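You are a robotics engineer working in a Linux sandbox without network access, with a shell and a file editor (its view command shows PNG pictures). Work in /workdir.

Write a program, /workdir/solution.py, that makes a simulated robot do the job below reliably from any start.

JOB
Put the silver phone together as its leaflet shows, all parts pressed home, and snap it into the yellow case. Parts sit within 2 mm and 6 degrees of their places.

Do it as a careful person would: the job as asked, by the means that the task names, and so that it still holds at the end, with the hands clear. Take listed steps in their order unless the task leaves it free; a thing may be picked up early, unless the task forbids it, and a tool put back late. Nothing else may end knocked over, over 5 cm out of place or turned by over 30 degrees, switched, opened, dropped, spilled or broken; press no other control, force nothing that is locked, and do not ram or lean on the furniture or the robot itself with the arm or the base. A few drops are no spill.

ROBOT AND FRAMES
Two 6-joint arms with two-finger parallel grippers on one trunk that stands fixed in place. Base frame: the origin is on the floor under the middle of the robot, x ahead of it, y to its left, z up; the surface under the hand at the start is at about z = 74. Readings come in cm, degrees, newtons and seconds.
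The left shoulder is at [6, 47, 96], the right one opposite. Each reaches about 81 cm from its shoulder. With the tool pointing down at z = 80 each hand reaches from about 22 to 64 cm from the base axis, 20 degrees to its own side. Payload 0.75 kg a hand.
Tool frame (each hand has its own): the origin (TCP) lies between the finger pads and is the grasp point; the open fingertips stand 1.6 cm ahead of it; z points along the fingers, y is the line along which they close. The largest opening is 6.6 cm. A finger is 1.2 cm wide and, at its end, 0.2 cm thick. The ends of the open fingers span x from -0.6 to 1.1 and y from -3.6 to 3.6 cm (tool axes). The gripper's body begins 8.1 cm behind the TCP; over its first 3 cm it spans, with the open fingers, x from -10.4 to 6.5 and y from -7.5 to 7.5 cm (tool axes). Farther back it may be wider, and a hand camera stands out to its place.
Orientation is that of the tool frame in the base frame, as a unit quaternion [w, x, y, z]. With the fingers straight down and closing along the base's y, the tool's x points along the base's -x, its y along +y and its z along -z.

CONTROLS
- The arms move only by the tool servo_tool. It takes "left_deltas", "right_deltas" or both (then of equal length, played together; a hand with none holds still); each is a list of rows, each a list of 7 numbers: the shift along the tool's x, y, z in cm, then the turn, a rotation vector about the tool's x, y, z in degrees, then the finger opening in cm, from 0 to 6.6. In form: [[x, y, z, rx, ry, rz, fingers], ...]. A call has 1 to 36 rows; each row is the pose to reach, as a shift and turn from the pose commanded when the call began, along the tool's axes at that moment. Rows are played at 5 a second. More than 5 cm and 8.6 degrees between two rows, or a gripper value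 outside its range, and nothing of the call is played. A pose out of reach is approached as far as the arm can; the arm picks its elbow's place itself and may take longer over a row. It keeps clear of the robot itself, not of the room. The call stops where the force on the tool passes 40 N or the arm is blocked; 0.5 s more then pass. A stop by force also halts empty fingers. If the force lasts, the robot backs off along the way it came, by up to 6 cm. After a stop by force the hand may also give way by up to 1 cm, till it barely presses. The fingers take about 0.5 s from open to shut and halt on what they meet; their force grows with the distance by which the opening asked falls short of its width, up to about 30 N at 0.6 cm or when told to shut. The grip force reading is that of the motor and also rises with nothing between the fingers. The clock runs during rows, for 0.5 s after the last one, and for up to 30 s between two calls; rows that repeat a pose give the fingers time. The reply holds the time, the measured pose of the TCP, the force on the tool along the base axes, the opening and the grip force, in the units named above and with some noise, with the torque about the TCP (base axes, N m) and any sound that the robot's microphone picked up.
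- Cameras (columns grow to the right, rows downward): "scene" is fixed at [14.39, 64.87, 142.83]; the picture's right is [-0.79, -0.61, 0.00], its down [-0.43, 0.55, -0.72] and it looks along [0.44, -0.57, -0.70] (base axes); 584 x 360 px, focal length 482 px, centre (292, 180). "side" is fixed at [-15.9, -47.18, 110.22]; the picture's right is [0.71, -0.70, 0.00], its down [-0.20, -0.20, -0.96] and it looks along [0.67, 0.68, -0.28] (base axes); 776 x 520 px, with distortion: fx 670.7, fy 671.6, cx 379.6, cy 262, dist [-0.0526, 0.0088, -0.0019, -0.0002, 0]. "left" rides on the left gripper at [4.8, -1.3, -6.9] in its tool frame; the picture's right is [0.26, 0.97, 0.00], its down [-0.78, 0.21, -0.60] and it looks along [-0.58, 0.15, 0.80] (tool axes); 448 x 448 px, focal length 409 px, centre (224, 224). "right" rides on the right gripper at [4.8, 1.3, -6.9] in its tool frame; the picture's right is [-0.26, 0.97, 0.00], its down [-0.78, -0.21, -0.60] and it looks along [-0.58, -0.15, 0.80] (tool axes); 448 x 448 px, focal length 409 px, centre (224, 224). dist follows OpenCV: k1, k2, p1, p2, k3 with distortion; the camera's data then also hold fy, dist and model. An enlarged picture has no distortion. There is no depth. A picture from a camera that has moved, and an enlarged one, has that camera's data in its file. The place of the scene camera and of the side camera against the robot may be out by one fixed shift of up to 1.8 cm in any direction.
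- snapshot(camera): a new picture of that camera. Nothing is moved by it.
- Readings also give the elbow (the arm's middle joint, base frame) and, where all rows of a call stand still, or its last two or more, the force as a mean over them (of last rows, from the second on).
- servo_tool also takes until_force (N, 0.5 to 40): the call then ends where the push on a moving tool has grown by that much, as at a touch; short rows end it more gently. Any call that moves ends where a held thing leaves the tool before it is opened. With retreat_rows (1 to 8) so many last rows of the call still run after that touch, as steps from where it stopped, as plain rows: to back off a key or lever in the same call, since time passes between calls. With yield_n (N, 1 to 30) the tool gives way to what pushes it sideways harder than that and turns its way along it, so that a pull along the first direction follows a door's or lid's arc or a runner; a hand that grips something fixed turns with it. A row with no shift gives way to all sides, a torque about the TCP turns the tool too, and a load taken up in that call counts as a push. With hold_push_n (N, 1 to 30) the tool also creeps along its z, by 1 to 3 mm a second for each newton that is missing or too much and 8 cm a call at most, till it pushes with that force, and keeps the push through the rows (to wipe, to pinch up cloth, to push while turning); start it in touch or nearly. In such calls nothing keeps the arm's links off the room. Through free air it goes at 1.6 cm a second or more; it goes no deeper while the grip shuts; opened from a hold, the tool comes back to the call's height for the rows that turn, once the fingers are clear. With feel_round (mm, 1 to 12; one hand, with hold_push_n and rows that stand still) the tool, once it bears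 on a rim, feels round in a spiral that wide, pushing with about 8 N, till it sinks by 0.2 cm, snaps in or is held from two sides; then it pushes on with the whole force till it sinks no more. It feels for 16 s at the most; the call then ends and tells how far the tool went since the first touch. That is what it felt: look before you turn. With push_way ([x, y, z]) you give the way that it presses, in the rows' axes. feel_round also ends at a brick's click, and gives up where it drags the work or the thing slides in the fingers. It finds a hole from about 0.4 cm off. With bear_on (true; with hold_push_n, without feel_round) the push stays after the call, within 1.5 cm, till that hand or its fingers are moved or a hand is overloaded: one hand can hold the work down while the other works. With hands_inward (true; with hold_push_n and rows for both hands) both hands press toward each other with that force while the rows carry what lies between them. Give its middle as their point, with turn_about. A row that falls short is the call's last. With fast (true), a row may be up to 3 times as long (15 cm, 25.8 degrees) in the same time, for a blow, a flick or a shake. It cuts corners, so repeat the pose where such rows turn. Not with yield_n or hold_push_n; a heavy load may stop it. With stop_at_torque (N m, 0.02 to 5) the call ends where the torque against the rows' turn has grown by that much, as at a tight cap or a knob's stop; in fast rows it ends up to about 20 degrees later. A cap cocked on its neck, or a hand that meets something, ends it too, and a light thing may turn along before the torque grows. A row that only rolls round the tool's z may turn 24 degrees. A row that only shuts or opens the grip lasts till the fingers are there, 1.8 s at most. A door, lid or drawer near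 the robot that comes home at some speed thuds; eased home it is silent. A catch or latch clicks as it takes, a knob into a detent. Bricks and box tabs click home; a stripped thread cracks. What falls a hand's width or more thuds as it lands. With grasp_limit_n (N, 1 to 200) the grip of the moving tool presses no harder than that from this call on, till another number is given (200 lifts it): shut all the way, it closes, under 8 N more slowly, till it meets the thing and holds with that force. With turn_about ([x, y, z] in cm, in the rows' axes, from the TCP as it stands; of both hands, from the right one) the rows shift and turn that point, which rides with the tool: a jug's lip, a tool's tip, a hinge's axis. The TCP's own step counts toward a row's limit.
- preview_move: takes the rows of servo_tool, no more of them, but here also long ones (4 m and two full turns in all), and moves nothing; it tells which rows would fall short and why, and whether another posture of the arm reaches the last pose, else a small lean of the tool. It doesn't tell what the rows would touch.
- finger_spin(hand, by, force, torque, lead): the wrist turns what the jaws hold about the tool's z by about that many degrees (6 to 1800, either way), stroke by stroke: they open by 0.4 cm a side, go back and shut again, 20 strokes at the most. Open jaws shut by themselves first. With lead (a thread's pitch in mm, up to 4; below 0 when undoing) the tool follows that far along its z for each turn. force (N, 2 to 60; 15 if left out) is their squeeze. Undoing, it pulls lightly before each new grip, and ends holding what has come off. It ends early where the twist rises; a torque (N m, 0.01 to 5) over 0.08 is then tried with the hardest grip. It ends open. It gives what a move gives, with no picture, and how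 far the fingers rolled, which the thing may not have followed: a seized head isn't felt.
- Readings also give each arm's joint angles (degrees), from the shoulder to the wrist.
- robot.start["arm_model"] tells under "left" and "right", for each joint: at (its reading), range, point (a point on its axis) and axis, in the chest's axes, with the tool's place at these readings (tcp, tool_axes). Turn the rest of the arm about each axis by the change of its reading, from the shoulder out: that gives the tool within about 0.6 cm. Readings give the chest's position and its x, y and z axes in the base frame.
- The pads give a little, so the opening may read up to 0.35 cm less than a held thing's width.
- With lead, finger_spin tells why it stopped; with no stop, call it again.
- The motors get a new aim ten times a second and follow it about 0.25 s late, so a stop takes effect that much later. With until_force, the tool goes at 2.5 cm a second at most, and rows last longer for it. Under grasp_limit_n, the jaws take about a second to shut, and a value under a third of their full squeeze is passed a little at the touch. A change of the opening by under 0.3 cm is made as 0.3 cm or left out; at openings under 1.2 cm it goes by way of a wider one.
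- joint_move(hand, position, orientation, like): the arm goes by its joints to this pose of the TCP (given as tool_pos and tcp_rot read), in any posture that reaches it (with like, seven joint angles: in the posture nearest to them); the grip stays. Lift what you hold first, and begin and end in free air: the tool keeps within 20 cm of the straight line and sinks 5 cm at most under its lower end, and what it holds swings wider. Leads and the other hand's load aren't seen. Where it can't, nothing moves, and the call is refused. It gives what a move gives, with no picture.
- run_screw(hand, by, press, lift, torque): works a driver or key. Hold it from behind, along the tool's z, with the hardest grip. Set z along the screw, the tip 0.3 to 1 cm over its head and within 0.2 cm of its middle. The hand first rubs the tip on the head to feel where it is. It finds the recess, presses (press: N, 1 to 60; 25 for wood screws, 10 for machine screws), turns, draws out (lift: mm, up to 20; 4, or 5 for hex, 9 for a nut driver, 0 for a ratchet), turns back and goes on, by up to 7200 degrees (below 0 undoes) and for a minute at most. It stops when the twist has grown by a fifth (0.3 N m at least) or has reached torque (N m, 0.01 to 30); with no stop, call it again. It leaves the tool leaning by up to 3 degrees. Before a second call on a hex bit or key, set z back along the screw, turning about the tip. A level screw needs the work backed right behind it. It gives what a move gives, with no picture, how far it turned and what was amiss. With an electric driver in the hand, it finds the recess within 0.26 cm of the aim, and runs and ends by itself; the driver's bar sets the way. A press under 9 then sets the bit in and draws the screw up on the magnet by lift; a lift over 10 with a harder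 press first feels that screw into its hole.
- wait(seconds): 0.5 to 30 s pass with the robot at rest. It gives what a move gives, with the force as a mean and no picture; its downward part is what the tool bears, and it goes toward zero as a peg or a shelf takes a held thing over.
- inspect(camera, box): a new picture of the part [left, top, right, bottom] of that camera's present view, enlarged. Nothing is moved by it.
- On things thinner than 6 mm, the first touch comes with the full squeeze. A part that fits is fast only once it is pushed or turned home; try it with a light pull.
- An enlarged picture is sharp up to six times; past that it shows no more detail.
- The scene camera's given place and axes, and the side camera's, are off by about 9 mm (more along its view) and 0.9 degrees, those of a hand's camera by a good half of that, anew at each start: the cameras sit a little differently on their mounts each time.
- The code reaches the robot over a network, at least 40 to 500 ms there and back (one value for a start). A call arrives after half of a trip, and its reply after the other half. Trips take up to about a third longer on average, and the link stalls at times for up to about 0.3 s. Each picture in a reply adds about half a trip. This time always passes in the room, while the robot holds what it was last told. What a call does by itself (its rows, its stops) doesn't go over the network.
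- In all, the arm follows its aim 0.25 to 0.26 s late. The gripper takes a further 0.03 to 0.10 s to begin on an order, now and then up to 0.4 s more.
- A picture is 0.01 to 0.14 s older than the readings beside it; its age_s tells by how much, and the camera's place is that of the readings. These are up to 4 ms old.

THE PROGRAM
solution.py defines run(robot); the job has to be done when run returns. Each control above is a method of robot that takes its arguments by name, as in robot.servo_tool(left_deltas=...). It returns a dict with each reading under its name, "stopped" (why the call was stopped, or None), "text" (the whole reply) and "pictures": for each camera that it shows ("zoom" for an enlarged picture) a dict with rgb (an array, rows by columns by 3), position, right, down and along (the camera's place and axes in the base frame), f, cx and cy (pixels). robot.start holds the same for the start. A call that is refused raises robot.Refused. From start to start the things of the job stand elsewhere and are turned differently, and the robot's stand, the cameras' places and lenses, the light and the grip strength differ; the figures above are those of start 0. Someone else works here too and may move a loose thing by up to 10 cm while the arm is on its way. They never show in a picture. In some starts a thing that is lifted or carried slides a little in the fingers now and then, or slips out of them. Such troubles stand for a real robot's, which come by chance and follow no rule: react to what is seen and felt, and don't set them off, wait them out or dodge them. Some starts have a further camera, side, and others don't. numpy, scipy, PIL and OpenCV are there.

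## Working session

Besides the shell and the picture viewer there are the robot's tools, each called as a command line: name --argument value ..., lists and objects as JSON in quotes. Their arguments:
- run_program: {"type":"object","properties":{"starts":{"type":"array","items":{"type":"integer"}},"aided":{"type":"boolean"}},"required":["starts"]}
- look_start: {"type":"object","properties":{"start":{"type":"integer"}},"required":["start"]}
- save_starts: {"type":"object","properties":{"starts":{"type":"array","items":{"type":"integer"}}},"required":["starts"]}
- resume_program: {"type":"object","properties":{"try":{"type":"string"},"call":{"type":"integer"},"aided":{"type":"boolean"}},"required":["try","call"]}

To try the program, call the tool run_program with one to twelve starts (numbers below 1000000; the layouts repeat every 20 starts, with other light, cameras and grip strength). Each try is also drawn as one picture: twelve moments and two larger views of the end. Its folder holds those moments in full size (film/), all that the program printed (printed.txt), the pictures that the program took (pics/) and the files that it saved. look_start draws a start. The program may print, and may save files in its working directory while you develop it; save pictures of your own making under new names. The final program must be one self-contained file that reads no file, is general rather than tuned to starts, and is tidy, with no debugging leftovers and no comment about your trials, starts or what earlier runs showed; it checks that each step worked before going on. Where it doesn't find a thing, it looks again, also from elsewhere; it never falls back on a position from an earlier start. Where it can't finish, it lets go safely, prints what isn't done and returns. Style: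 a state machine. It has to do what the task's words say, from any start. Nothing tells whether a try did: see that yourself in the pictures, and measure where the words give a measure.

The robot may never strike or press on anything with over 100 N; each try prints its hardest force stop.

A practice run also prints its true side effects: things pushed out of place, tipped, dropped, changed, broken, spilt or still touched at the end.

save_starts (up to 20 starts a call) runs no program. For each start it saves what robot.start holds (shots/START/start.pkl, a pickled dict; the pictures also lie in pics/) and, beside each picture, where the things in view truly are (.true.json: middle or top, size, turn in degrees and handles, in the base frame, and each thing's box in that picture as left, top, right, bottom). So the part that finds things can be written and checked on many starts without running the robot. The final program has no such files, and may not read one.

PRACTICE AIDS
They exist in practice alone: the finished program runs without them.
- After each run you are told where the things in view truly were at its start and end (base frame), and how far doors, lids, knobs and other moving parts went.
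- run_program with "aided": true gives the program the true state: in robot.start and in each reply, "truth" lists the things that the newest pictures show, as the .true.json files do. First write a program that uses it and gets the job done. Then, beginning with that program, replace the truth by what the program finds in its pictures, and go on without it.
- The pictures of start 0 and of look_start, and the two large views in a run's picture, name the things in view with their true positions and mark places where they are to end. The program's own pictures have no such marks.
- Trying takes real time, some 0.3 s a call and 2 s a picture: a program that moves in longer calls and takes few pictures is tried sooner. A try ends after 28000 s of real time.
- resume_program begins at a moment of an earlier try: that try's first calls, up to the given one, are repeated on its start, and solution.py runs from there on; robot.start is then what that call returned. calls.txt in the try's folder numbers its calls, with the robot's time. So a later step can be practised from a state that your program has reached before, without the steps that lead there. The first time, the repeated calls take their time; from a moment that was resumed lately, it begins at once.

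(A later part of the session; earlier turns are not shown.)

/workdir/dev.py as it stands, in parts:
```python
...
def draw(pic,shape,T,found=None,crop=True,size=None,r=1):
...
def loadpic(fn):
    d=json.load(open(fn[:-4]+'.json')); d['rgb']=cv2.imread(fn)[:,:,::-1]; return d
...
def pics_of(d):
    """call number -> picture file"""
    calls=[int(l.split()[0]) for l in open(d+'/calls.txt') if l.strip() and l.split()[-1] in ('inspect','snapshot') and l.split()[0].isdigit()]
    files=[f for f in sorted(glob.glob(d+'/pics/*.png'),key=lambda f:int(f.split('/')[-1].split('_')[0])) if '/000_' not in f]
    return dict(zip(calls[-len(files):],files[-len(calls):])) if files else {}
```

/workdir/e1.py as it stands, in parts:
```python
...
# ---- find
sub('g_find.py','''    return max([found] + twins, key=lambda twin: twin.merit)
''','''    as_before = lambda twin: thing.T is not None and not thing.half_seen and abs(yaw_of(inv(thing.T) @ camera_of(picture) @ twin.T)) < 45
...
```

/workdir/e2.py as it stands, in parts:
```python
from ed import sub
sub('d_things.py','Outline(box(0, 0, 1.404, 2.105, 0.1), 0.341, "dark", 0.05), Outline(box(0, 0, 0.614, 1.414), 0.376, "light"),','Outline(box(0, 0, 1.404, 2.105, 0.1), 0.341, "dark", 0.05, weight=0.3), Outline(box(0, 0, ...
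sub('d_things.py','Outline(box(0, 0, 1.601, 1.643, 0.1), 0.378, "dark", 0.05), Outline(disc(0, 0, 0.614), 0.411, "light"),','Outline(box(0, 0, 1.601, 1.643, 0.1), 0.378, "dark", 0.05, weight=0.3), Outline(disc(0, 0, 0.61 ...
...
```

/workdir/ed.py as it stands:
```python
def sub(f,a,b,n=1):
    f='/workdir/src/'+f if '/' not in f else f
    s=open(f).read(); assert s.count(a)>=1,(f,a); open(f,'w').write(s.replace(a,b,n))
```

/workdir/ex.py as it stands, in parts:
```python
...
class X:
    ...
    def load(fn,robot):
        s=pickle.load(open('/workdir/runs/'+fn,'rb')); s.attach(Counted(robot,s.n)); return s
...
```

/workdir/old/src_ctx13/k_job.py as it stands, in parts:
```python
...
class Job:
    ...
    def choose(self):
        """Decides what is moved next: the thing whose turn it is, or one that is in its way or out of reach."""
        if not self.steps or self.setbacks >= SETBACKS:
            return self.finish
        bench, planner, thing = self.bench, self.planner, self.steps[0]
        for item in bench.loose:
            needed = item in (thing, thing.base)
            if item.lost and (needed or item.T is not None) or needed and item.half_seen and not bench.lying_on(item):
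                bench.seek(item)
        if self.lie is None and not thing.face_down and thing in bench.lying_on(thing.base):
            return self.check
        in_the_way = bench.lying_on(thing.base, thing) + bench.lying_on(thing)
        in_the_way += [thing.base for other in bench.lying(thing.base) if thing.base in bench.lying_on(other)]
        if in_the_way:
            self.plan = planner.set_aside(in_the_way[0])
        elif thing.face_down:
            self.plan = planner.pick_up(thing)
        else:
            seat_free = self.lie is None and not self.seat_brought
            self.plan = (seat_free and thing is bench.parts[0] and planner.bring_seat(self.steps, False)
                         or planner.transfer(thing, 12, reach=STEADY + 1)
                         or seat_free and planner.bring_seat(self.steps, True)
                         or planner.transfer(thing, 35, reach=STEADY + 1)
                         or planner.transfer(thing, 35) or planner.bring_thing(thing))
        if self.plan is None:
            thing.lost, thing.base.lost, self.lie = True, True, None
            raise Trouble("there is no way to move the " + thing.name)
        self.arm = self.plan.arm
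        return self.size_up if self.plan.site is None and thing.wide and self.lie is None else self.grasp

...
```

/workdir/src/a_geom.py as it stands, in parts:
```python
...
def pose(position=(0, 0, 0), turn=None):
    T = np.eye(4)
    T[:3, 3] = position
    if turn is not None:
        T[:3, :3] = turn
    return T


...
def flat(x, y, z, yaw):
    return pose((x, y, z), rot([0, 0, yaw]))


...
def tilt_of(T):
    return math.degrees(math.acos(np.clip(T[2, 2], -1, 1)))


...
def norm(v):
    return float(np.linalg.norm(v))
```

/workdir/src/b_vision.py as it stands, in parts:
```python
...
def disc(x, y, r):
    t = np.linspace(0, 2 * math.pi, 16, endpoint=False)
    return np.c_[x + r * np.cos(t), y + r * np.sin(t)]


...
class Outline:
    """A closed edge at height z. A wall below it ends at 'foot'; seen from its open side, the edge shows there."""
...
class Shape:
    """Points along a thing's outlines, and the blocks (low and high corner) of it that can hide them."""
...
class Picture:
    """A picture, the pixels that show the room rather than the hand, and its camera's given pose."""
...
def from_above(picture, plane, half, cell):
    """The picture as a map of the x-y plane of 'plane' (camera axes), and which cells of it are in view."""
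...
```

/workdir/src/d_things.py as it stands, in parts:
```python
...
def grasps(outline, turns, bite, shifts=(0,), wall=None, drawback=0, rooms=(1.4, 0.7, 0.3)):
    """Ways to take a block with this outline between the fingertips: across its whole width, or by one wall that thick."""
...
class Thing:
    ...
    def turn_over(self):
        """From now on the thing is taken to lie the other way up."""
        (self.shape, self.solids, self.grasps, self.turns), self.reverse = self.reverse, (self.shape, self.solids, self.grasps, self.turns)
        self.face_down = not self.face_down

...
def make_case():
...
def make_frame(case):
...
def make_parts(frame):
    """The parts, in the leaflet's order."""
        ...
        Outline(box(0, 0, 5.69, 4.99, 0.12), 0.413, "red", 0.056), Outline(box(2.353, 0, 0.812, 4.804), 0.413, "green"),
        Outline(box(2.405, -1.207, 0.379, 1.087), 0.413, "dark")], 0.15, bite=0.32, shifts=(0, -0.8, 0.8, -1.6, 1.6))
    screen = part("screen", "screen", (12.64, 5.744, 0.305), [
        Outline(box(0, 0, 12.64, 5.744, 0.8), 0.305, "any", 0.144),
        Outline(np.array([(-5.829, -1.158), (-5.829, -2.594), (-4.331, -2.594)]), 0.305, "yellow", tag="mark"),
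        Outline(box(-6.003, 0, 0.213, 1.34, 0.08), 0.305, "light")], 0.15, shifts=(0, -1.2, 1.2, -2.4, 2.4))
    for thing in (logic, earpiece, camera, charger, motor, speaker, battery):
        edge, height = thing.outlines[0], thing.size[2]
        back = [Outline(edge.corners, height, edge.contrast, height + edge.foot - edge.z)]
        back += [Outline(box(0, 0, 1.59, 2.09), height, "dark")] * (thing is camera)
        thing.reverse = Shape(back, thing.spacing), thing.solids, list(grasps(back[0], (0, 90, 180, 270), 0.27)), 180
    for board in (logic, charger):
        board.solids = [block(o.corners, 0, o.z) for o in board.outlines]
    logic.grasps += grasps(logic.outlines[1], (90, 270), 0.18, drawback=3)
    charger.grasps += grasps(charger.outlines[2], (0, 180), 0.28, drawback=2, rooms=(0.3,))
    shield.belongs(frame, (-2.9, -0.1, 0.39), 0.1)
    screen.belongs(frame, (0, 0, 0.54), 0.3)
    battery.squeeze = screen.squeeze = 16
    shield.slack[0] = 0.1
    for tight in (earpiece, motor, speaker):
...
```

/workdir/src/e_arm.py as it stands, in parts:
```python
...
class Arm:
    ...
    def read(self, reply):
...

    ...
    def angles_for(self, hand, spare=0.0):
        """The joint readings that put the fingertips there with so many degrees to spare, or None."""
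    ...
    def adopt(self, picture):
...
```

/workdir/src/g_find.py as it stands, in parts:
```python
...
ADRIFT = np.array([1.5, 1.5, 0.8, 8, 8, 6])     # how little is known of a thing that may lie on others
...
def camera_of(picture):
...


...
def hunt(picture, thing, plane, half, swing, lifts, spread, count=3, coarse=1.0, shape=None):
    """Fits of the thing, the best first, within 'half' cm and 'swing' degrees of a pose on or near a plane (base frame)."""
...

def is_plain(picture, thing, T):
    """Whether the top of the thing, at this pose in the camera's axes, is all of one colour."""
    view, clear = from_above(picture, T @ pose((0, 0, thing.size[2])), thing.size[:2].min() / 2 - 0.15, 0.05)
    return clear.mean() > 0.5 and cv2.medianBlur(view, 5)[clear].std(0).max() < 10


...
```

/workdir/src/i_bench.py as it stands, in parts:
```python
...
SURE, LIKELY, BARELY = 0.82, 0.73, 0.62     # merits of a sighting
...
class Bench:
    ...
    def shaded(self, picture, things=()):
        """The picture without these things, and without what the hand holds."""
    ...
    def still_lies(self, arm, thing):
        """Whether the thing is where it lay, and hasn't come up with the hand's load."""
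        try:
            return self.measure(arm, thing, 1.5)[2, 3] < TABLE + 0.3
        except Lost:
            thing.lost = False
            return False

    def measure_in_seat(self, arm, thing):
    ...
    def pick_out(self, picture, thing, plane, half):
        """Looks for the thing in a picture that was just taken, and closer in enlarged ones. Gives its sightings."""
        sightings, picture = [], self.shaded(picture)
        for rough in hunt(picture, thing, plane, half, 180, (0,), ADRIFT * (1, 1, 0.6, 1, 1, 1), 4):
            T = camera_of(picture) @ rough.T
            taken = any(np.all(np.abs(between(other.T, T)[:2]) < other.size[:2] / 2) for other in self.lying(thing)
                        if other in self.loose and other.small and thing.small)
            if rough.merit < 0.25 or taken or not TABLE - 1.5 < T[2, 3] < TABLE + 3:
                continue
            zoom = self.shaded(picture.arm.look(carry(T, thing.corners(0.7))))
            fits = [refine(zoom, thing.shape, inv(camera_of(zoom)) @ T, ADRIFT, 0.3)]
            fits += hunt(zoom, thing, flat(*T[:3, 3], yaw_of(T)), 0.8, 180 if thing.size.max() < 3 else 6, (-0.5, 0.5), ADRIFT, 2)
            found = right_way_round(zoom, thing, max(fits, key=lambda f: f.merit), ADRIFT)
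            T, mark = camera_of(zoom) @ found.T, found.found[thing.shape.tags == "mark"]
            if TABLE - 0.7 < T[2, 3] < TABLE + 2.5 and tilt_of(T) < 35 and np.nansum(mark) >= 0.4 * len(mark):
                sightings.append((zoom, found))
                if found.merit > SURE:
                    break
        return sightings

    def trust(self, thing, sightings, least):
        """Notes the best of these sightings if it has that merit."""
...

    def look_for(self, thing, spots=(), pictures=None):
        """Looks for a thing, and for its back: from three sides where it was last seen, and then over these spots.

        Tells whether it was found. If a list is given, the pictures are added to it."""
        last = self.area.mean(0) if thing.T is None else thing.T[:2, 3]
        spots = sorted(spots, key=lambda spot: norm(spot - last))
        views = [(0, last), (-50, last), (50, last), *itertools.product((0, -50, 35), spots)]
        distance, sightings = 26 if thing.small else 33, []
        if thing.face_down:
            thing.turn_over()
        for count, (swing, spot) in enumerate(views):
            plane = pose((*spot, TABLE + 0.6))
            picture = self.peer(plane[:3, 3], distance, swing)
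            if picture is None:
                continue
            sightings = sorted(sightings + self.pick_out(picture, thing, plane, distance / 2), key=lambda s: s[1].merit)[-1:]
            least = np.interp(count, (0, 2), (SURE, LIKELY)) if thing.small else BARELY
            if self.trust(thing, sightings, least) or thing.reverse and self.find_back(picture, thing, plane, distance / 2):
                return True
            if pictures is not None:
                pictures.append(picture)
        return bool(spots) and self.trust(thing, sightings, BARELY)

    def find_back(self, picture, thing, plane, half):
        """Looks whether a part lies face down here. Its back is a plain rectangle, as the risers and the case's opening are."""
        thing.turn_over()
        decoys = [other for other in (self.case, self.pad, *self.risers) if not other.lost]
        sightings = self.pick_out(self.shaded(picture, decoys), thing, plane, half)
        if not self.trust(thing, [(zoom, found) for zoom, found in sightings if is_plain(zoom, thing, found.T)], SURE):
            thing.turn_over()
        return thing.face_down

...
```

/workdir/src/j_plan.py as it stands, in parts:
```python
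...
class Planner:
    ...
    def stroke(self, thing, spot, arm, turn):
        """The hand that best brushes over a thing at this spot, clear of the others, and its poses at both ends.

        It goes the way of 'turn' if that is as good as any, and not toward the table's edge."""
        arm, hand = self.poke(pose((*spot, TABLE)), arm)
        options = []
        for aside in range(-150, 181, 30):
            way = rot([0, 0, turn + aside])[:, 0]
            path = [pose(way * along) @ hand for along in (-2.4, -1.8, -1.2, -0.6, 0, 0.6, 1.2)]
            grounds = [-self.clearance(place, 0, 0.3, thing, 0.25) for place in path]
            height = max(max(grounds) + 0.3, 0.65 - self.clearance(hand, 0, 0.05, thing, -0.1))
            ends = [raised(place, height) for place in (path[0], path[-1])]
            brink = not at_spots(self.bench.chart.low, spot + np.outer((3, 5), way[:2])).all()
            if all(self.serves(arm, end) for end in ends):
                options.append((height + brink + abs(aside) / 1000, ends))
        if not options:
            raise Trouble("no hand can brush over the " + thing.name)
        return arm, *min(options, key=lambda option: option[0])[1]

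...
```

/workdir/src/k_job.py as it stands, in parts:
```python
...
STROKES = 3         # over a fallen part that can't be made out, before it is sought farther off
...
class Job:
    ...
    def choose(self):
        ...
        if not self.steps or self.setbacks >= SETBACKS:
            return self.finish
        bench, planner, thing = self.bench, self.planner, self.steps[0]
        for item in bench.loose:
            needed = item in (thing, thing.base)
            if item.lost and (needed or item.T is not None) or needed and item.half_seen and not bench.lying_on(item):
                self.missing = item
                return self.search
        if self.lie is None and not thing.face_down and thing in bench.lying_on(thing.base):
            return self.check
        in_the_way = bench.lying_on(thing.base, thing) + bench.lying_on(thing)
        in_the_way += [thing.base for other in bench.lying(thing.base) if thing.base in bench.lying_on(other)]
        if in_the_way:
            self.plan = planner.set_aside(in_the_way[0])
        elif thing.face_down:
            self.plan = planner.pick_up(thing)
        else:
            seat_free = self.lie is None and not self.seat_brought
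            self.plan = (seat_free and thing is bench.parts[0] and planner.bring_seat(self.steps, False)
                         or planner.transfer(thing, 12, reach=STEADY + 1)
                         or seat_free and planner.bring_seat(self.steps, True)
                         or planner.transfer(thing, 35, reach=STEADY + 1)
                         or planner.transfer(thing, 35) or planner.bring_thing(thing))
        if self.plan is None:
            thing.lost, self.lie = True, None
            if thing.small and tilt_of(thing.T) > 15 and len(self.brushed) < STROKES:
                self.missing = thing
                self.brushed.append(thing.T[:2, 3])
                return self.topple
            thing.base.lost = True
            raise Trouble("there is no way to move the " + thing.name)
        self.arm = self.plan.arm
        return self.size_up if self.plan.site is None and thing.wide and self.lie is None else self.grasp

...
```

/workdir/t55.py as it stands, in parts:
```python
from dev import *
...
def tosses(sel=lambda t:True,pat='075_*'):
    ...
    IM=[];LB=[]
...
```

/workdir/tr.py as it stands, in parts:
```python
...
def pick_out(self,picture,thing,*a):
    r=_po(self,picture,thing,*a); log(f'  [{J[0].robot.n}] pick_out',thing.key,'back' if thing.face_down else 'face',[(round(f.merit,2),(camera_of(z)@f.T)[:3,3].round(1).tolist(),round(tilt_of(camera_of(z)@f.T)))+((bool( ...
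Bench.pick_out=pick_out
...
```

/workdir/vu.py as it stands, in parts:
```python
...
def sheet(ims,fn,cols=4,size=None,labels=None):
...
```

resume_program --try "075_start105" --call 224 --aided true

```text
start 105: the program ran to its end; ended at 2510 s after 1778 calls; force stops 0; side effects: none; picture: runs/079_start105/film.png
truly, at the start (base frame, cm): yellow phone case middle [56.6, -5.9, 74.4], turned -89.0 degrees; earpiece speaker middle [46.4, 24.8, 75.5], turned -7.0 degrees; square loudspeaker middle [48.2, -24.3, 75.5], turned -120.0 degrees; vibration motor middle [46.5, -29.5, 75.5], turned -28.0 degrees; silver phone frame middle [43.5, -5.2, 74.3], turned -110.0 degrees; green logic board middle [53.1, 13.4, 75.4], turned -97.0 degrees; steel shield lid middle [55.2, 18.7, 75.4], turned -83.0 degrees; camera module middle [55.4, 23.7, 75.5], turned -106.0 degrees; blue charging board middle [50.0, -19.1, 75.5], turned -100.0 degrees; slim red battery middle [36.1, 11.1, 74.2], turned -158.0 degrees; black touch screen middle [56.3, -26.9, 75.4], turned -111.0 degrees; square parts board middle [53.0, -25.8, 74.6], turned -108.0 degrees; square parts board middle [49.9, 18.9, 74.6], turned -97.0 degrees; blue silicone pad middle [47.0, -63.8, 75.4], turned -88.0 degrees; green lead middle [40.9, 45.5, 74.2]; green plug middle [52.2, 42.1, 74.5], turned -90.0 degrees
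truly, at the end (base frame, cm): yellow phone case middle [56.6, -5.9, 74.4], turned -89.0 degrees; earpiece speaker middle [37.5, 8.1, 74.4], turned 5.0 degrees; square loudspeaker middle [48.2, -24.3, 75.5], turned -120.0 degrees; vibration motor middle [46.5, -29.5, 75.5], turned -28.0 degrees; silver phone frame middle [33.8, -1.6, 74.3], turned -89.0 degrees; green logic board middle [33.8, 1.3, 74.3], turned -90.0 degrees; steel shield lid middle [33.7, 1.3, 74.5], turned -90.0 degrees; camera module middle [35.0, 3.6, 74.3], turned -91.0 degrees; blue charging board middle [50.0, -19.1, 75.5], turned -100.0 degrees; slim red battery middle [36.1, 11.1, 74.2], turned -158.0 degrees; black touch screen middle [56.3, -26.9, 75.4], turned -111.0 degrees; square parts board middle [49.9, 18.9, 74.6], turned -97.0 degrees; square parts board middle [53.0, -25.8, 74.6], turned -108.0 degrees; green plug middle [52.2, 42.1, 74.5], turned -90.0 degrees; green lead middle [40.9, 45.5, 74.2]
Brushing over the spot where it may stand: camera module
Brushing over the spot where it may stand: camera module
Brushing over the spot where it may stand: camera module
[714] choose camera: Setback: there is no way to move the camera module
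[1256] check camera: Setback: the camera module isn't where it was
[1795] check camera: Setback: the camera module isn't where it was
[1813] choose camera: Setback: there is no way to move the camera module
Pressed home: camera module
stopped by cfg
calls 2002 pics 1372 clock 2510
```

```bash
cd /workdir && grep -v "ease\|follow" runs/078_start103/log.txt | head -26 | cut -c1-200; echo; grep -v "ease\|follow" runs/079_start105/log.txt | head -24 | cut -c1-220; grep -n "CHOOSE\|SEARCH\|TOPPLE\|see camera\|plan \|CHECK\|STRANGE" runs/079_start105/log.txt | sed -n 5,60p | cut -c1-170; ls runs/079_start105/*.jpg | head -8
```

```text
[289] t=500 CHOOSE speaker
  plan speaker right turn 0 at [-0.3   0.    0.09] lean 0 room 1.4 bite 0.29 cost 0.35 seat cpu 0.0
[289] t=500 SEARCH speaker
  [294] pick_out speaker face [(0.49, [31.8, -8.4, 74.6], 21), (0.35, [27.9, -7.0, 75.4], 14), (0.29, [31.5, 0.5, 74.7], 2)]
  [295] pick_out speaker back [(1.0, [29.3, -7.4, 76.0], 11, False)]
  [298] pick_out speaker face [(0.93, [31.9, -8.5, 74.5], 12)]
  [298] see speaker s0.93 v1.00 (31.93,-8.46,74.46) yaw -85.6 tilt 12.2 moved [  -2.3    -0.63   -3.48  -44.4   -32.08 -156.2 ] true [31.6, -8.3] z[74.0, 75.3] yaw -83.0 tilt 38
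[298] t=509 CHOOSE speaker
  plan speaker right turn 0 at [-0.3   0.    0.09] lean 0 room 1.4 bite 0.29 cost 0.35 seat cpu 0.0
[298] t=509 CHECK speaker
  [300] see frame s0.95 v0.23 (29.95,-1.58,74.03) yaw -90.4 tilt 0.4 moved [ 0.   -0.08 -0.01  0.02 -0.37  0.01] true [29.8, -1.4] z[74.0, 74.6] yaw -90.0 tilt 0
  [300] see speaker s0.85 v1.00 (31.89,-8.51,74.46) yaw -86.6 tilt 12.4 moved [ 0.06  0.04 -0.02  4.82 -3.77 -0.39] true [31.6, -8.3] z[74.0, 75.3] yaw -83.0 tilt 38
  [303] see frame s0.96 v0.22 (30.03,-1.58,74.06) yaw -90.2 tilt 0.2 moved [ 0.01  0.06  0.02  0.01 -0.17  0.18] true [29.8, -1.4] z[74.0, 74.6] yaw -90.0 tilt 0
  measure failed speaker 0.33 1.0 true [31.6, -8.3] z[74.0, 75.3] yaw -83.0 tilt 38
  TROUBLE the loudspeaker isn't where it was
  LIE speaker [ 1.73  0.46  0.28 10.06  7.73  3.74] true tilt 38
[303] t=520 BACK_OFF speaker
[303] t=520 CHOOSE speaker
  plan speaker right turn 0 at [-0.3   0.    0.09] lean 0 room 1.4 bite 0.29 cost 0.35 seat cpu 0.0
[303] t=520 SEARCH speaker
  [308] pick_out speaker face [(0.38, [27.9, 0.4, 76.0], 3), (0.47, [27.9, -6.9, 75.2], 10)]
  [309] pick_out speaker back [(1.0, [29.3, -7.3, 75.9], 10, False)]
  [312] pick_out speaker face [(0.9, [32.0, -8.5, 74.5], 12)]
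  [312] see speaker s0.90 v1.00 (31.97,-8.49,74.47) yaw 2.6 tilt 12.0 moved [-0.02 -0.02 -0.03 -0.3   3.39 88.69] true [31.6, -8.3] z[74.0, 75.3] yaw -83.0 tilt 38
[312] t=531 CHOOSE speaker
  plan speaker right turn 0 at [-0.3   0.    0.09] lean 0 room 1.4 bite 0.29 cost 0.35 seat cpu 0.0

[224] t=363 CHOOSE camera
  plan camera left turn 0 at [ 0.3  -0.    0.11] lean 0 room 1.4 bite 0.29 cost 0.81 seat cpu 0.0
[224] t=363 SEARCH camera
  [230] pick_out camera face [(0.49, [32.8, 4.0, 75.0], 6), (0.53, [32.2, 1.9, 74.7], 2), (0.61, [32.0, -5.9, 75.5], 7)]
  [234] pick_out camera back [(0.5, [31.9, -5.8, 75.6], 5, False), (0.57, [31.9, 1.7, 75.8], 7, False), (0.64, [32.5, 4.2, 76.3], 2, False), (0.66, [32.2, 1.3, 74.7], 6, False)]
  [240] pick_out camera face [(0.55, [33.8, 1.6, 75.0], 4), (0.53, [32.9, 3.5, 73.4], 7), (0.55, [32.4, 1.2, 73.9], 6), (0.6, [32.4, 1.8, 75.2], 3)]
  [244] pick_out camera back [(0.57, [32.5, 1.6, 75.0], 3, False), (0.51, [32.5, -6.1, 74.5], 4, False), (0.62, [35.8, -5.0, 76.0], 3, False), (0.68, [36.2, 1.0, 74.6], 11, False)]
  [250] pick_out camera face [(0.59, [32.5, 3.5, 75.9], 4), (0.59, [32.5, 3.5, 75.9], 4), (0.58, [31.7, 1.1, 76.1], 1), (0.56, [31.7, 1.1, 76.1], 1)]
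  [254] pick_out camera back [(0.59, [32.5, 3.4, 75.8], 12, False)]
  STRANGE [38.62 10.28] near [35.82  3.98] true [35.9, 0.9] z[74.4, 75.1] yaw 99.0 tilt 173
[254] t=384 TOPPLE camera
[260] t=403 SEARCH camera
  [266] pick_out camera face [(0.51, [32.6, 4.2, 75.7], 14), (0.52, [33.7, -6.2, 75.1], 5), (0.6, [32.1, 1.5, 75.2], 4), (0.59, [32.0, -5.9, 75.5], 7)]
  [270] pick_out camera back [(0.67, [32.1, 1.4, 75.0], 10, False), (0.64, [32.5, 4.2, 76.3], 2, False), (0.54, [31.9, -5.8, 75.6], 6, False), (0.65, [32.1, 1.4, 75.0], 10, False)]
  [276] pick_out camera face [(0.53, [32.9, 3.5, 73.4], 7), (0.6, [32.4, 0.9, 73.8], 9), (0.6, [32.4, 1.0, 73.8], 8), (0.6, [32.4, 1.8, 75.3], 3)]
  [280] pick_out camera back [(0.59, [32.4, 1.4, 74.6], 6, False), (0.73, [36.2, 0.4, 73.7], 4, True), (0.49, [32.4, -6.5, 74.2], 3, False), (0.59, [35.8, -6.5, 74.3], 2, False)]
  [286] pick_out camera face [(0.59, [32.5, 3.4, 75.9], 4), (0.59, [32.5, 3.5, 75.8], 3), (0.58, [31.8, 1.1, 76.1], 1), (0.56, [32.2, 1.0, 73.9], 8)]
  [289] pick_out camera back [(0.63, [32.4, 3.4, 76.4], 4, False)]
  STRANGE [37.52 12.68] near [35.82  3.98] true [35.9, 0.9] z[74.4, 75.1] yaw 99.0 tilt 173
[289] t=424 TOPPLE camera
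[294] t=440 SEARCH camera
  [300] pick_out camera face [(0.49, [32.8, 4.0, 75.0], 6), (0.56, [32.1, 1.4, 75.1], 8), (0.48, [33.7, 1.0, 74.4], 3), (0.61, [32.0, -5.9, 75.6], 7)]
  [304] pick_out camera back [(0.65, [32.1, 1.5, 75.0], 10, False), (0.5, [31.9, -5.9, 75.6], 7, False), (0.65, [32.5, 4.2, 76.3], 1, False), (0.6, [32.2, 1.3, 74.8], 6, False)]
  [310] pick_out camera face [(0.52, [32.9, 3.5, 73.4], 7), (0.6, [32.3, 1.0, 73.7], 10), (0.6, [32.3, 1.0, 73.7], 10), (0.6, [32.3, 1.0, 73.7], 10)]
11:[254] t=384 TOPPLE camera
13:[260] t=403 SEARCH camera
20:  STRANGE [37.52 12.68] near [35.82  3.98] true [35.9, 0.9] z[74.4, 75.1] yaw 99.0 tilt 173
21:[289] t=424 TOPPLE camera
23:[294] t=440 SEARCH camera
30:  STRANGE [33.32  1.98] near [35.82  3.98] true [35.9, 0.9] z[74.4, 75.1] yaw 99.0 tilt 173
31:[324] t=462 TOPPLE camera
33:[329] t=478 SEARCH camera
118:  [714] see camera s0.86 v0.63 (36.28,0.98,73.92) yaw 99.5 tilt 2.2 moved [  -0.79    0.2    -4.77  -64.52   -6.96 -141.67] true [35.9, 0.9] z[74.4, 75.1] yaw 99.0 ti
119:[714] t=902 CHOOSE camera
122:[714] t=902 CHOOSE camera
123:[714] t=902 SEARCH camera
126:[718] t=912 CHOOSE camera
127:[718] t=912 SEARCH camera
242:  [1253] see camera s0.65 v1.00 (32.41,0.44,75.20) yaw 177.9 tilt 20.8 moved [  0.13   3.94   1.08 -20.17  -8.44  77.97] true [35.9, 0.9] z[74.4, 75.1] yaw 99.0 tilt 
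243:[1253] t=1546 CHOOSE camera
244:[1253] t=1546 CHECK camera
249:[1256] t=1559 CHOOSE camera
250:[1256] t=1559 SEARCH camera
365:  [1792] see camera s0.67 v1.00 (32.62,4.82,75.77) yaw 91.4 tilt 3.5 moved [ -0.04  -4.28  -1.01  15.6   10.9  -85.75] true [35.9, 0.9] z[74.4, 75.1] yaw 99.0 tilt 17
366:[1792] t=2189 CHOOSE camera
367:[1792] t=2189 CHECK camera
372:[1795] t=2202 CHOOSE camera
373:[1795] t=2202 SEARCH camera
378:  [1813] see camera s0.87 v1.00 (36.46,0.24,73.45) yaw -80.9 tilt 6.7 moved [  -4.77   -3.65   -2.16   -3.25   -7.99 -171.93] true [35.9, 0.9] z[74.4, 75.1] yaw 99.0 
379:[1813] t=2214 CHOOSE camera
382:[1813] t=2214 CHOOSE camera
383:[1813] t=2214 SEARCH camera
386:[1818] t=2230 CHOOSE camera
387:[1818] t=2230 SEARCH camera
402:  [1890] see camera s0.83 v1.00 (36.57,0.26,73.67) yaw -82.9 tilt 7.1 moved [-0.    0.07 -0.34 -2.81 -6.53 -1.59] true [35.9, 0.9] z[74.4, 75.1] yaw 99.0 tilt 173
403:[1890] t=2299 CHOOSE camera
404:  plan camera right turn 180 at [-0.   -0.    0.54] lean -35 room 0.3 bite 0.05 cost 17.94 seat cpu 0.2
406:  [1893] see camera s0.85 v1.00 (36.22,1.35,74.12) yaw -81.0 tilt 6.7 moved [-1.11 -0.19  0.25  2.63  4.62  1.58] true [35.9, 0.9] z[74.4, 75.1] yaw 99.0 tilt 173
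407:[1893] t=2313 CHOOSE camera
408:  plan camera left turn -90 at [-0.   -0.    0.44] lean -22 room 0.3 bite 0.09 cost 15.89 seat cpu 0.2
410:  [1897] see camera s0.71 v1.00 (35.72,0.73,73.71) yaw -82.0 tilt 4.4 moved [ 0.53 -0.64 -0.35 -2.18  2.18 -1.11] true [35.9, 0.9] z[74.4, 75.1] yaw 99.0 tilt 173
411:  [1899] see camera s0.77 v1.00 (35.89,0.82,74.10) yaw -81.2 tilt 6.1 moved [-0.07  0.19  0.08  1.73 -1.55  0.95] true [35.9, 0.9] z[74.4, 75.1] yaw 99.0 tilt 173
414:  [1913] see camera s0.83 v1.00 (35.86,0.74,74.16) yaw -85.1 tilt 6.2 moved [ 0.07 -0.04  0.06  0.1   0.26 -3.91] true [35.8, 0.9] z[74.4, 75.1] yaw 95.0 tilt 173
435:[1957] t=2437 CHOOSE camera
436:  plan camera right turn 0 at [-0.   -0.    0.11] lean 0 room 1.4 bite 0.29 cost 0.00 seat cpu 0.0
437:[1957] t=2437 SEARCH camera
439:  [1962] see camera s0.96 v1.00 (34.64,-12.03,73.94) yaw -85.0 tilt 0.9 moved [ 0.04  0.14 -0.21  0.56 -0.77  0.1 ] true [34.3, -12.1] z[74.0, 74.4] yaw -85.0 tilt 0
440:[1962] t=2445 CHOOSE camera
441:  plan camera right turn 0 at [-0.   -0.    0.17] lean 12 room 1.4 bite 0.29 cost 1.35 seat cpu 0.0
443:  [1965] see camera s0.89 v1.00 (34.65,-12.07,74.00) yaw -85.0 tilt 0.1 moved [ 0.05  0.03 -0.    0.11  0.09 -0.11] true [34.3, -12.1] z[74.0, 74.4] yaw -85.0 tilt 0
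444:  [1967] see camera s0.94 v1.00 (34.68,-12.04,74.06) yaw -84.8 tilt 0.3 moved [-0.01  0.03  0.06 -0.3  -0.17  0.09] true [34.3, -12.1] z[74.0, 74.4] yaw -85.0 tilt 0
456:[1987] t=2480 CHECK camera
458:  [1991] see camera s0.97 v1.00 (35.36,3.50,74.23) yaw -90.9 tilt 0.3 moved [-0.   -0.02 -0.05  0.12  0.03 -1.56] true [35.0, 3.5] z[74.2, 74.6] yaw -91.0 tilt 0
460:  [1994] see camera s0.92 v1.00 (35.40,3.53,74.24) yaw -90.7 tilt 0.3 moved [ 0.    0.    0.01  0.27 -0.6   0.14] true [35.0, 3.5] z[74.2, 74.6] yaw -91.0 tilt 0
467:[2000] t=2508 CHECK camera
469:  [2002] see camera s0.91 v1.00 (35.32,3.57,74.02) yaw -90.5 tilt 1.0 moved [ 0.02 -0.05 -0.14 -1.19 -0.64 -1.13] true [35.0, 3.6] z[74.1, 74.5] yaw -91.0 tilt 0
runs/079_start105/s0224_search_camera.jpg
runs/079_start105/s0260_search_camera.jpg
runs/079_start105/s0294_search_camera.jpg
runs/079_start105/s0329_search_camera.jpg
runs/079_start105/s0714_search_camera.jpg
runs/079_start105/s0718_search_camera.jpg
runs/079_start105/s1253_check_camera.jpg
runs/079_start105/s1256_search_camera.jpg
```

```bash
cd /workdir && cat > t56.py <<'E'
from t55 import *
for name,job,thing,V,t,P in tosses(lambda t:t['tilt']>140):
    fresh={p.key:p for p in make_parts(make_frame(make_case()))}[thing.key]
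    variants={'cur':fresh.reverse[0]}
    if thing.key=='camera':
        variants['plate']=Shape([Outline(box(0,0,1.59,2.09),.42,'dark')],.07)
        variants['plate+ring']=Shape([Outline(box(0,0,1.59,2.09),.42,'dark'),Outline(disc(0,0,.63)[::2],.42,'light',weight=.4)],.07)
    thing.turn_over(); b=job.bench
    for k,sh in variants.items():
        thing.shape=sh; out=[]
        for p in V:
            q=b.shaded(p,[b.case,b.pad,*b.risers] if not b.pad.lost else [b.case,*b.risers])
            F=hunt(q,thing,pose((*thing.T[:2,3],TABLE+.6)),13,180,(0,),ADRIFT*(1,1,.6,1,1,1),4)
            r=[(i,f) for i,f in enumerate(F) if norm((camera_of(p)@f.T)[:2,3]-P[:2])<1.3]
            out.append('-' if not r else f"#{r[0][0]} m{r[0][1].merit:.2f} dz{(camera_of(p)@r[0][1].T)[2,3]+.2-P[2]:+.2f} t{tilt_of(camera_of(p)@r[0][1].T):.0f}")
        print(name,t['tilt'],k,out)
E
python3 t56.py
```

```text
103 earpiece 180 cur ['#0 m0.97 dz-0.07 t2', '#0 m1.00 dz-0.02 t1', '#1 m0.88 dz+0.22 t4']
105 camera 173 cur ['-', '#1 m0.77 dz-0.46 t7', '-']
105 camera 173 plate ['-', '#3 m0.83 dz+0.11 t19', '#1 m0.89 dz+0.07 t6']
105 camera 173 plate+ring ['-', '#3 m0.76 dz+0.10 t20', '#1 m0.70 dz-0.01 t6']
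108 camera 180 cur ['#3 m0.57 dz+0.84 t15', '#3 m0.58 dz+0.89 t13', '#0 m0.77 dz+0.69 t8']
108 camera 180 plate ['#1 m0.70 dz+0.80 t1', '#3 m0.68 dz+1.16 t14', '#0 m0.88 dz+1.43 t7']
108 camera 180 plate+ring ['#0 m0.61 dz+0.78 t2', '#3 m0.57 dz+1.13 t12', '#0 m0.76 dz+1.45 t7']
109 camera 148 cur ['#0 m0.89 dz-0.53 t19', '#0 m0.87 dz-0.61 t11', '#2 m0.66 dz-0.79 t10']
109 camera 148 plate ['#1 m0.74 dz-0.35 t8', '#0 m0.91 dz-0.65 t10', '#0 m0.74 dz-0.72 t11']
109 camera 148 plate+ring ['#1 m0.62 dz-0.53 t11', '#0 m0.79 dz-0.61 t10', '#0 m0.71 dz-0.75 t11']
112 charger 180 cur ['#0 m1.00 dz+0.36 t2', '#0 m0.96 dz+0.51 t3', '#0 m1.00 dz+0.25 t1']
112 earpiece 168 cur ['#1 m0.93 dz-0.04 t3', '#0 m0.93 dz-0.25 t6', '#0 m0.94 dz-0.43 t6']
117 speaker 180 cur ['#0 m1.00 dz-0.15 t1', '#0 m1.00 dz-0.05 t2', '#0 m1.00 dz-0.02 t2']
```

```bash
cd /workdir && cat > t59.py <<'E'
from dev import *
import tr
job,_,truth=pickle.load(open('runs/079_start105/ck_1890.pkl','rb')); b=job.bench; thing=b.parts[3]
pics=pics_of('runs/079_start105'); IM=[];LB=[]
V={'cur':thing.shape,'plate':Shape([Outline(box(0,0,1.59,2.09),.42,'dark')],.07),
   'plate+light':Shape([Outline(box(0,0,1.59,2.09),.42,'dark'),Outline(box(0,0,1.694,2.192),.42,'light',weight=.3)],.07),
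   'plate+ring':Shape([Outline(box(0,0,1.59,2.09),.42,'dark'),Outline(disc(0,0,.63)[::2],.42,'light',weight=.4)],.07)}
for c,side in [(244,0),(278,0),(1813,1),(1893,1),(1897,0),(1899,0)]:
    if c not in pics: print(c,'none'); continue
    d=loadpic(pics[c]); arm=min(b.arms,key=lambda a:0 if (a.side=='left')==(side==0) else 1); arm.opening=6.6
    p=Picture(d); arm.q=arm.angles_for(flat(36,1,85,0)@DOWN); p=arm.adopt(p); p.clear[:]=1
    out=[]
    for k,sh in V.items():
        thing.shape=sh; f=hunt(p,thing,flat(36.1,.8,74.5,0),1.2,180,(-.5,.5),ADRIFT,2)[0]; T=camera_of(p)@f.T
        out.append(f'{k} m{f.merit:.2f} z{T[2,3]:.2f} t{tilt_of(T):.0f}')
        if k in('cur','plate'): IM.append(draw(p,sh,f.T,f.found,True,330)); LB.append(f'{c} {k}')
    print(c,out)
sheet(IM,'v/a.jpg',4,330,LB)
E
python3 t59.py
```

```text
244 ['cur m0.72 z74.23 t5', 'plate m0.92 z74.48 t7', 'plate+light m0.93 z74.44 t7', 'plate+ring m0.82 z74.48 t7']
278 ['cur m0.73 z73.72 t4', 'plate m0.95 z74.47 t7', 'plate+light m0.92 z74.47 t7', 'plate+ring m0.84 z74.47 t7']
1813 ['cur m0.71 z73.41 t7', 'plate m1.00 z73.40 t10', 'plate+light m1.00 z73.40 t10', 'plate+ring m0.95 z73.40 t10']
1893 ['cur m0.80 z74.12 t7', 'plate m1.00 z74.15 t7', 'plate+light m0.91 z74.15 t7', 'plate+ring m0.96 z74.15 t7']
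1897 ['cur m0.73 z74.06 t6', 'plate m0.84 z73.97 t4', 'plate+light m0.83 z73.95 t4', 'plate+ring m0.94 z73.94 t6']
1899 ['cur m0.67 z74.08 t6', 'plate m1.00 z74.10 t6', 'plate+light m0.97 z74.10 t6', 'plate+ring m0.98 z74.10 t6']
```

View /workdir/v/a.jpg

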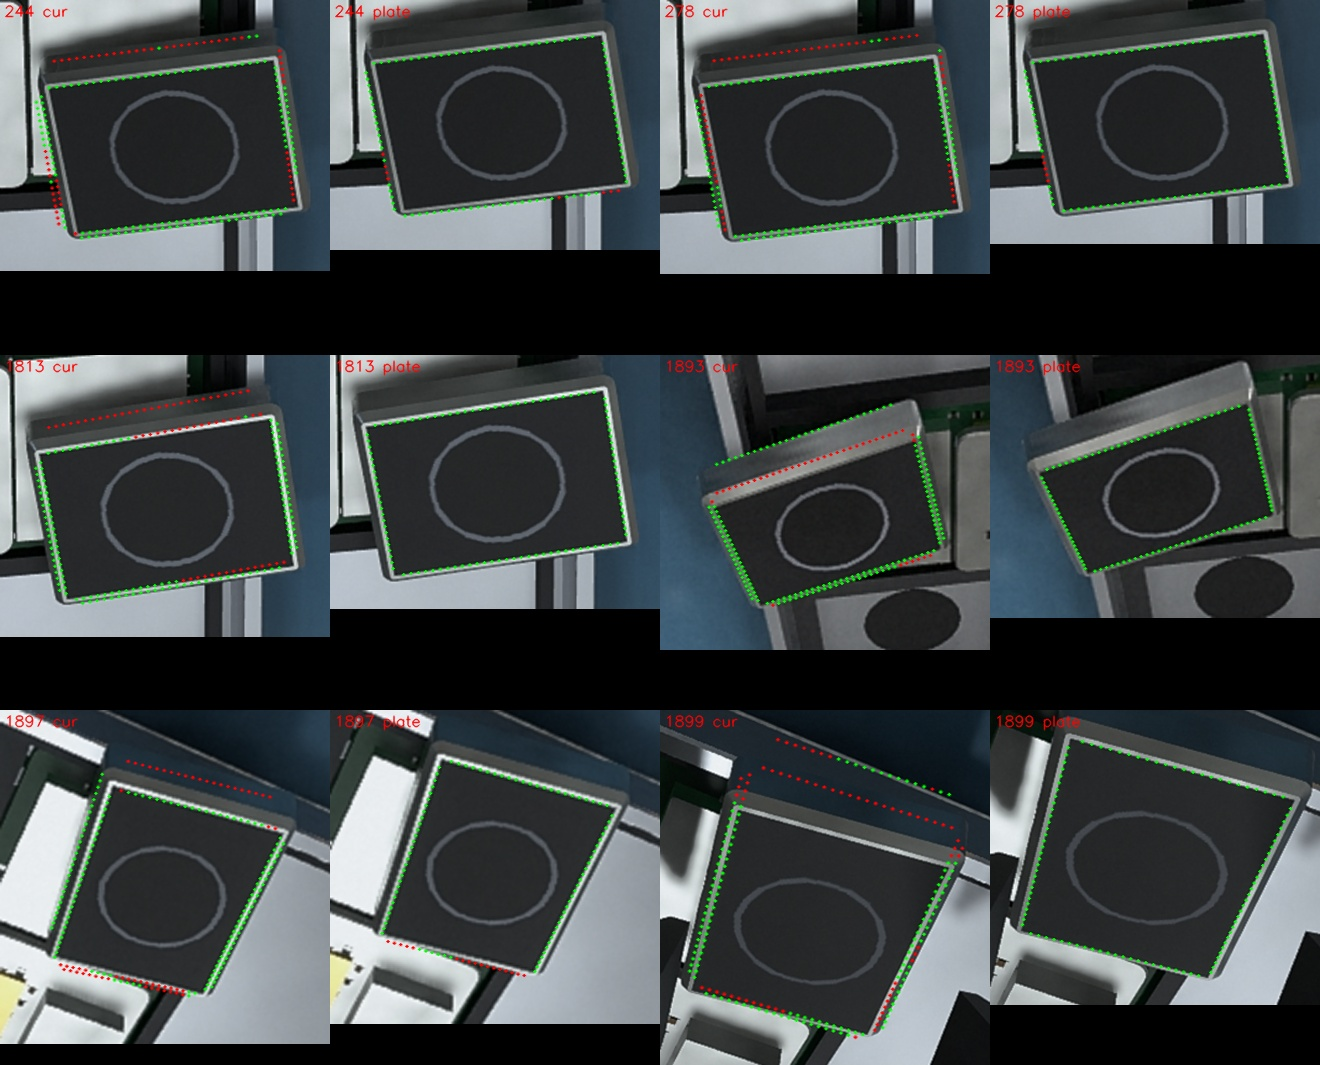

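```bash
cd /workdir && python3 - <<'E'
s=open('t59.py').read()
a=s.index("V={"); b=s.index("for c,side")
s=s[:a]+"""V={'plate':Shape([Outline(box(0,0,1.51,2.01),.42,'dark')],.07),
   'p2':Shape([Outline(box(0,0,1.53,2.02),.42,'dark')],.07),
   'ring':Shape([Outline(box(0,0,1.51,2.01),.42,'dark'),Outline(disc(0,0,.6),.42,'light',weight=.4)],.07),
   'ring2':Shape([Outline(box(0,0,1.51,2.01),.42,'dark'),Outline(disc(0,0,.56),.42,'dark',weight=.4)],.07)}
"""+s[b:]
open('t59.py','w').write(s)
s=open('t56.py').read()
s=s.replace("1.59,2.09","1.51,2.01").replace("disc(0,0,.63)[::2]","disc(0,0,.6)").replace(",4)\n",",10)\n            F=[f for f in F if is_plain(q,thing,f.T)]\n").replace('out.append(',"out.append(len(F)); out.append(")
open('t56.py','w').write(s)
E
python3 t59.py; python3 t56.py
```

```text
244 ['plate m1.00 z74.39 t7', 'p2 m1.00 z74.27 t7', 'ring m1.00 z74.39 t7', 'ring2 m0.93 z74.39 t7']
278 ['plate m1.00 z74.41 t7', 'p2 m1.00 z74.29 t7', 'ring m1.00 z74.41 t7', 'ring2 m0.93 z74.41 t7']
1813 ['plate m1.00 z74.36 t10', 'p2 m1.00 z74.24 t10', 'ring m1.00 z74.36 t10', 'ring2 m0.93 z74.36 t10']
1893 ['plate m1.00 z74.48 t7', 'p2 m1.00 z74.44 t7', 'ring m1.00 z74.48 t7', 'ring2 m0.92 z74.48 t7']
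1897 ['plate m1.00 z74.43 t7', 'p2 m0.83 z74.33 t4', 'ring m1.00 z74.43 t7', 'ring2 m0.95 z74.43 t7']
1899 ['plate m1.00 z74.47 t7', 'p2 m1.00 z74.38 t6', 'ring m1.00 z74.47 t7', 'ring2 m0.94 z74.47 t7']
103 earpiece 180 cur [2, '#0 m0.97 dz-0.07 t2', 3, '#0 m1.00 dz-0.02 t1', 3, '#0 m0.88 dz+0.22 t4']
105 camera 173 cur [0, '-', 0, '-', 0, '-']
105 camera 173 plate [0, '-', 1, '#0 m0.92 dz+0.14 t5', 0, '-']
105 camera 173 plate+ring [0, '-', 1, '#0 m0.92 dz-0.30 t6', 0, '-']
108 camera 180 cur [0, '-', 0, '-', 0, '-']
108 camera 180 plate [1, '#0 m1.00 dz-0.83 t7', 1, '#0 m0.94 dz-0.21 t9', 0, '-']
108 camera 180 plate+ring [1, '#0 m0.98 dz-0.70 t7', 1, '#0 m0.91 dz+0.04 t10', 0, '-']
109 camera 148 cur [0, '-', 1, '-', 3, '-']
109 camera 148 plate [0, '-', 0, '-', 1, '-']
109 camera 148 plate+ring [0, '-', 0, '-', 1, '-']
112 charger 180 cur [2, '#0 m1.00 dz+0.36 t2', 3, '#0 m0.96 dz+0.51 t3', 4, '#0 m1.00 dz+0.25 t1']
112 earpiece 168 cur [3, '#0 m0.93 dz-0.04 t3', 3, '#0 m0.93 dz-0.25 t6', 3, '#0 m0.94 dz-0.43 t6']
117 speaker 180 cur [1, '#0 m1.00 dz-0.15 t1', 2, '#0 m1.00 dz-0.05 t2', 2, '#0 m1.00 dz-0.02 t2']
```

```bash
cd /workdir && python3 - <<'E'
from ed import sub
sub('d_things.py','''        back = [Outline(edge.corners, height, edge.contrast, height + edge.foot - edge.z)]
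        back += [Outline(box(0, 0, 1.59, 2.09), height, "dark")] * (thing is camera)
        thing.reverse = Shape(back, thing.spacing), thing.solids, list(grasps(back[0], (0, 90, 180, 270), 0.27)), 180
''','''        back = Outline(edge.corners, height, edge.contrast, height + edge.foot - edge.z)
        lens_plate = [Outline(box(0, 0, 1.502, 2.002), height, "dark"), Outline(disc(0, 0, 0.6), height, "light", weight=0.3)]
        shape = Shape(lens_plate if thing is camera else [back], thing.spacing)
        thing.reverse = shape, thing.solids, list(grasps(back, (0, 90, 180, 270), 0.27)), 180
''')
sub('g_find.py','''def is_plain(picture, thing, T):
    """Whether the top of the thing, at this pose in the camera's axes, is all of one colour."""
    view, clear = from_above(picture, T @ pose((0, 0, thing.size[2])), thing.size[:2].min() / 2 - 0.15, 0.05)
    return clear.mean() > 0.5 and cv2.medianBlur(view, 5)[clear].std(0).max() < 10
''','''def is_plain(picture, thing, T, border, shades):
    """Whether the top of the thing at this pose (camera axes), but for a border, is of one colour to within so many shades."""
    view, clear = from_above(picture, T @ pose((0, 0, thing.size[2])), thing.size[:2].min() / 2 - border, 0.05)
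    return clear.mean() > 0.5 and cv2.medianBlur(view, 5)[clear].std(0).max() < shades
''')
sub('i_bench.py','''        for rough in hunt(picture, thing, plane, half, 180, (0,), ADRIFT * (1, 1, 0.6, 1, 1, 1), 4):
            T = camera_of(picture) @ rough.T
''','''        roughs = hunt(picture, thing, plane, half, 180, (0,), ADRIFT * (1, 1, 0.6, 1, 1, 1), 12 if thing.face_down else 4)
        for rough in [rough for rough in roughs if not thing.face_down or is_plain(picture, thing, rough.T, 0.35, 18)][:4]:
            T = camera_of(picture) @ rough.T
''')
sub('i_bench.py','''if is_plain(zoom, thing, found.T)], SURE)''','''if is_plain(zoom, thing, found.T, 0.17, 10)], SURE)''')
sub('i_bench.py','''        return bool(spots) and self.trust(thing, sightings, BARELY)
''','''        return False
''')
sub('k_job.py','''            thing.lost, self.lie = True, None
            if thing.small and tilt_of(thing.T) > 15 and len(self.brushed) < STROKES:
                self.missing = thing
                self.brushed.append(thing.T[:2, 3])
                return self.topple
            thing.base.lost = True
''','''            thing.lost, thing.base.lost, self.lie = True, True, None
''')
sub('k_job.py','''        if self.lie is None and not thing.face_down and thing in''','''        troublesome = self.lie is None and len(self.brushed) < min(STROKES, self.setbacks // 2)
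        if troublesome and thing.small and tilt_of(thing.T) > 8:
            self.missing, thing.lost = thing, True
            self.brushed.append(thing.T[:2, 3])
            return self.topple
        if self.lie is None and not thing.face_down and thing in''')
sub('j_plan.py','abs(aside) / 1000','abs(aside) / 300')
s=open('/workdir/tr.py').read().replace("is_plain(z,thing,f.T)","is_plain(z,thing,f.T,.17,10)"); open('/workdir/tr.py','w').write(s)
s=open('/workdir/t56.py').read().replace("is_plain(q,thing,f.T)","is_plain(q,thing,f.T,.35,18)").replace("if thing.key=='camera'","if 0").replace(",10)\n",",12)\n"); open('/workdir/t56.py','w').write(s)
E
python3 t56.py; python3 t58.py >/dev/null; ./rs.sh run=x calls=075_start103:289,075_start105:224,075_start109:211,075_start112:213,075_start117:303 steps=1 setbacks=8 clock=1100
```

```text
103 earpiece 180 cur [7, '#0 m0.97 dz-0.07 t2', 9, '#0 m1.00 dz-0.02 t1', 8, '#1 m0.88 dz+0.22 t4']
105 camera 173 cur [3, '#0 m0.99 dz-0.83 t5', 4, '#0 m0.97 dz-0.50 t6', 2, '#0 m1.00 dz-0.88 t6']
108 camera 180 cur [2, '#0 m0.98 dz-0.66 t7', 3, '#0 m0.93 dz-0.03 t9', 1, '-']
109 camera 148 cur [2, '#0 m0.66 dz-0.68 t8', 1, '-', 3, '#0 m0.76 dz-0.58 t7']
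112 charger 180 cur [6, '#0 m1.00 dz+0.36 t2', 9, '#0 m0.96 dz+0.51 t3', 9, '#0 m1.00 dz+0.25 t1']
112 earpiece 168 cur [8, '#1 m0.93 dz-0.04 t3', 8, '#0 m0.93 dz-0.25 t6', 6, '#0 m0.94 dz-0.43 t6']
117 speaker 180 cur [9, '#0 m1.00 dz-0.15 t1', 8, '#0 m1.00 dz-0.05 t2', 8, '#0 m1.00 dz-0.02 t2']
{'run': 'x', 'calls': '075_start103:289,075_start105:224,075_start109:211,075_start112:213,075_start117:303', 'steps': 1, 'setbacks': 8, 'clock': 1100}
```

resume_program --try "075_start103" --call 289 --aided true

```text
start 103: the program ran to its end; ended at 791 s after 180 calls; force stops 0; side effects: none; picture: runs/080_start103/film.png
truly, at the start (base frame, cm): yellow phone case middle [51.4, -5.6, 74.4], turned -43.0 degrees; earpiece speaker middle [33.5, 21.8, 75.5], turned 16.0 degrees; square loudspeaker middle [40.1, -29.4, 75.5], turned -98.0 degrees; vibration motor middle [40.5, -34.9, 75.5], turned -6.0 degrees; silver phone frame middle [37.8, -6.8, 74.3], turned -90.0 degrees; green logic board middle [44.1, 14.0, 75.4], turned -74.0 degrees; steel shield lid middle [44.0, 19.6, 75.4], turned -60.0 degrees; camera module middle [42.2, 24.3, 75.5], turned -83.0 degrees; blue charging board middle [39.7, -23.9, 75.5], turned -78.0 degrees; slim red battery middle [40.9, 8.8, 74.6], turned 12.0 degrees; black touch screen middle [48.6, -28.8, 75.4], turned -89.0 degrees; square parts board middle [45.1, -29.0, 74.6], turned -86.0 degrees; square parts board middle [39.1, 17.7, 74.6], turned -74.0 degrees; blue silicone pad middle [42.0, -63.8, 75.4], turned -88.0 degrees; smartphone leaflet middle [73.3, -6.6, 87.3], turned -98.0 degrees; open red phone middle [50.2, -63.8, 75.6], turned -93.0 degrees
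truly, at the end (base frame, cm): yellow phone case middle [51.4, -5.6, 74.4], turned -43.0 degrees; earpiece speaker middle [24.6, 3.2, 74.2], turned 76.0 degrees; square loudspeaker middle [31.4, -6.5, 74.3], turned 90.0 degrees; vibration motor middle [32.1, -13.7, 74.2], turned -55.0 degrees; silver phone frame middle [29.8, -1.3, 74.3], turned -90.0 degrees; green logic board middle [29.9, 1.6, 74.3], turned -90.0 degrees; steel shield lid middle [29.8, 1.6, 74.5], turned -91.0 degrees; camera module middle [28.2, 12.1, 74.2], turned -88.0 degrees; blue charging board middle [39.6, -19.0, 74.2], turned -150.0 degrees; slim red battery middle [40.9, 8.8, 74.6], turned 12.0 degrees; black touch screen middle [48.6, -28.8, 75.4], turned -89.0 degrees; square parts board middle [39.1, 17.7, 74.6], turned -74.0 degrees; square parts board middle [45.1, -29.0, 74.6], turned -86.0 degrees; green lead middle [35.9, 45.5, 74.2]; green plug middle [47.1, 42.1, 74.5], turned -90.0 degrees; green plug middle [47.1, 48.9, 74.5], turned -90.0 degrees
[304] check speaker: Setback: the loudspeaker isn't where it was
[318] check speaker: Setback: the loudspeaker isn't where it was
Brushing over the spot where it may stand: loudspeaker
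[349] check speaker: Setback: the loudspeaker isn't where it was
[364] check speaker: Setback: the loudspeaker isn't where it was
Brushing over the spot where it may stand: loudspeaker
Not yet in its seat: loudspeaker
Not yet in its seat: loudspeaker
Pressed home: loudspeaker
stopped by cfg
calls 469 pics 76 clock 791
```

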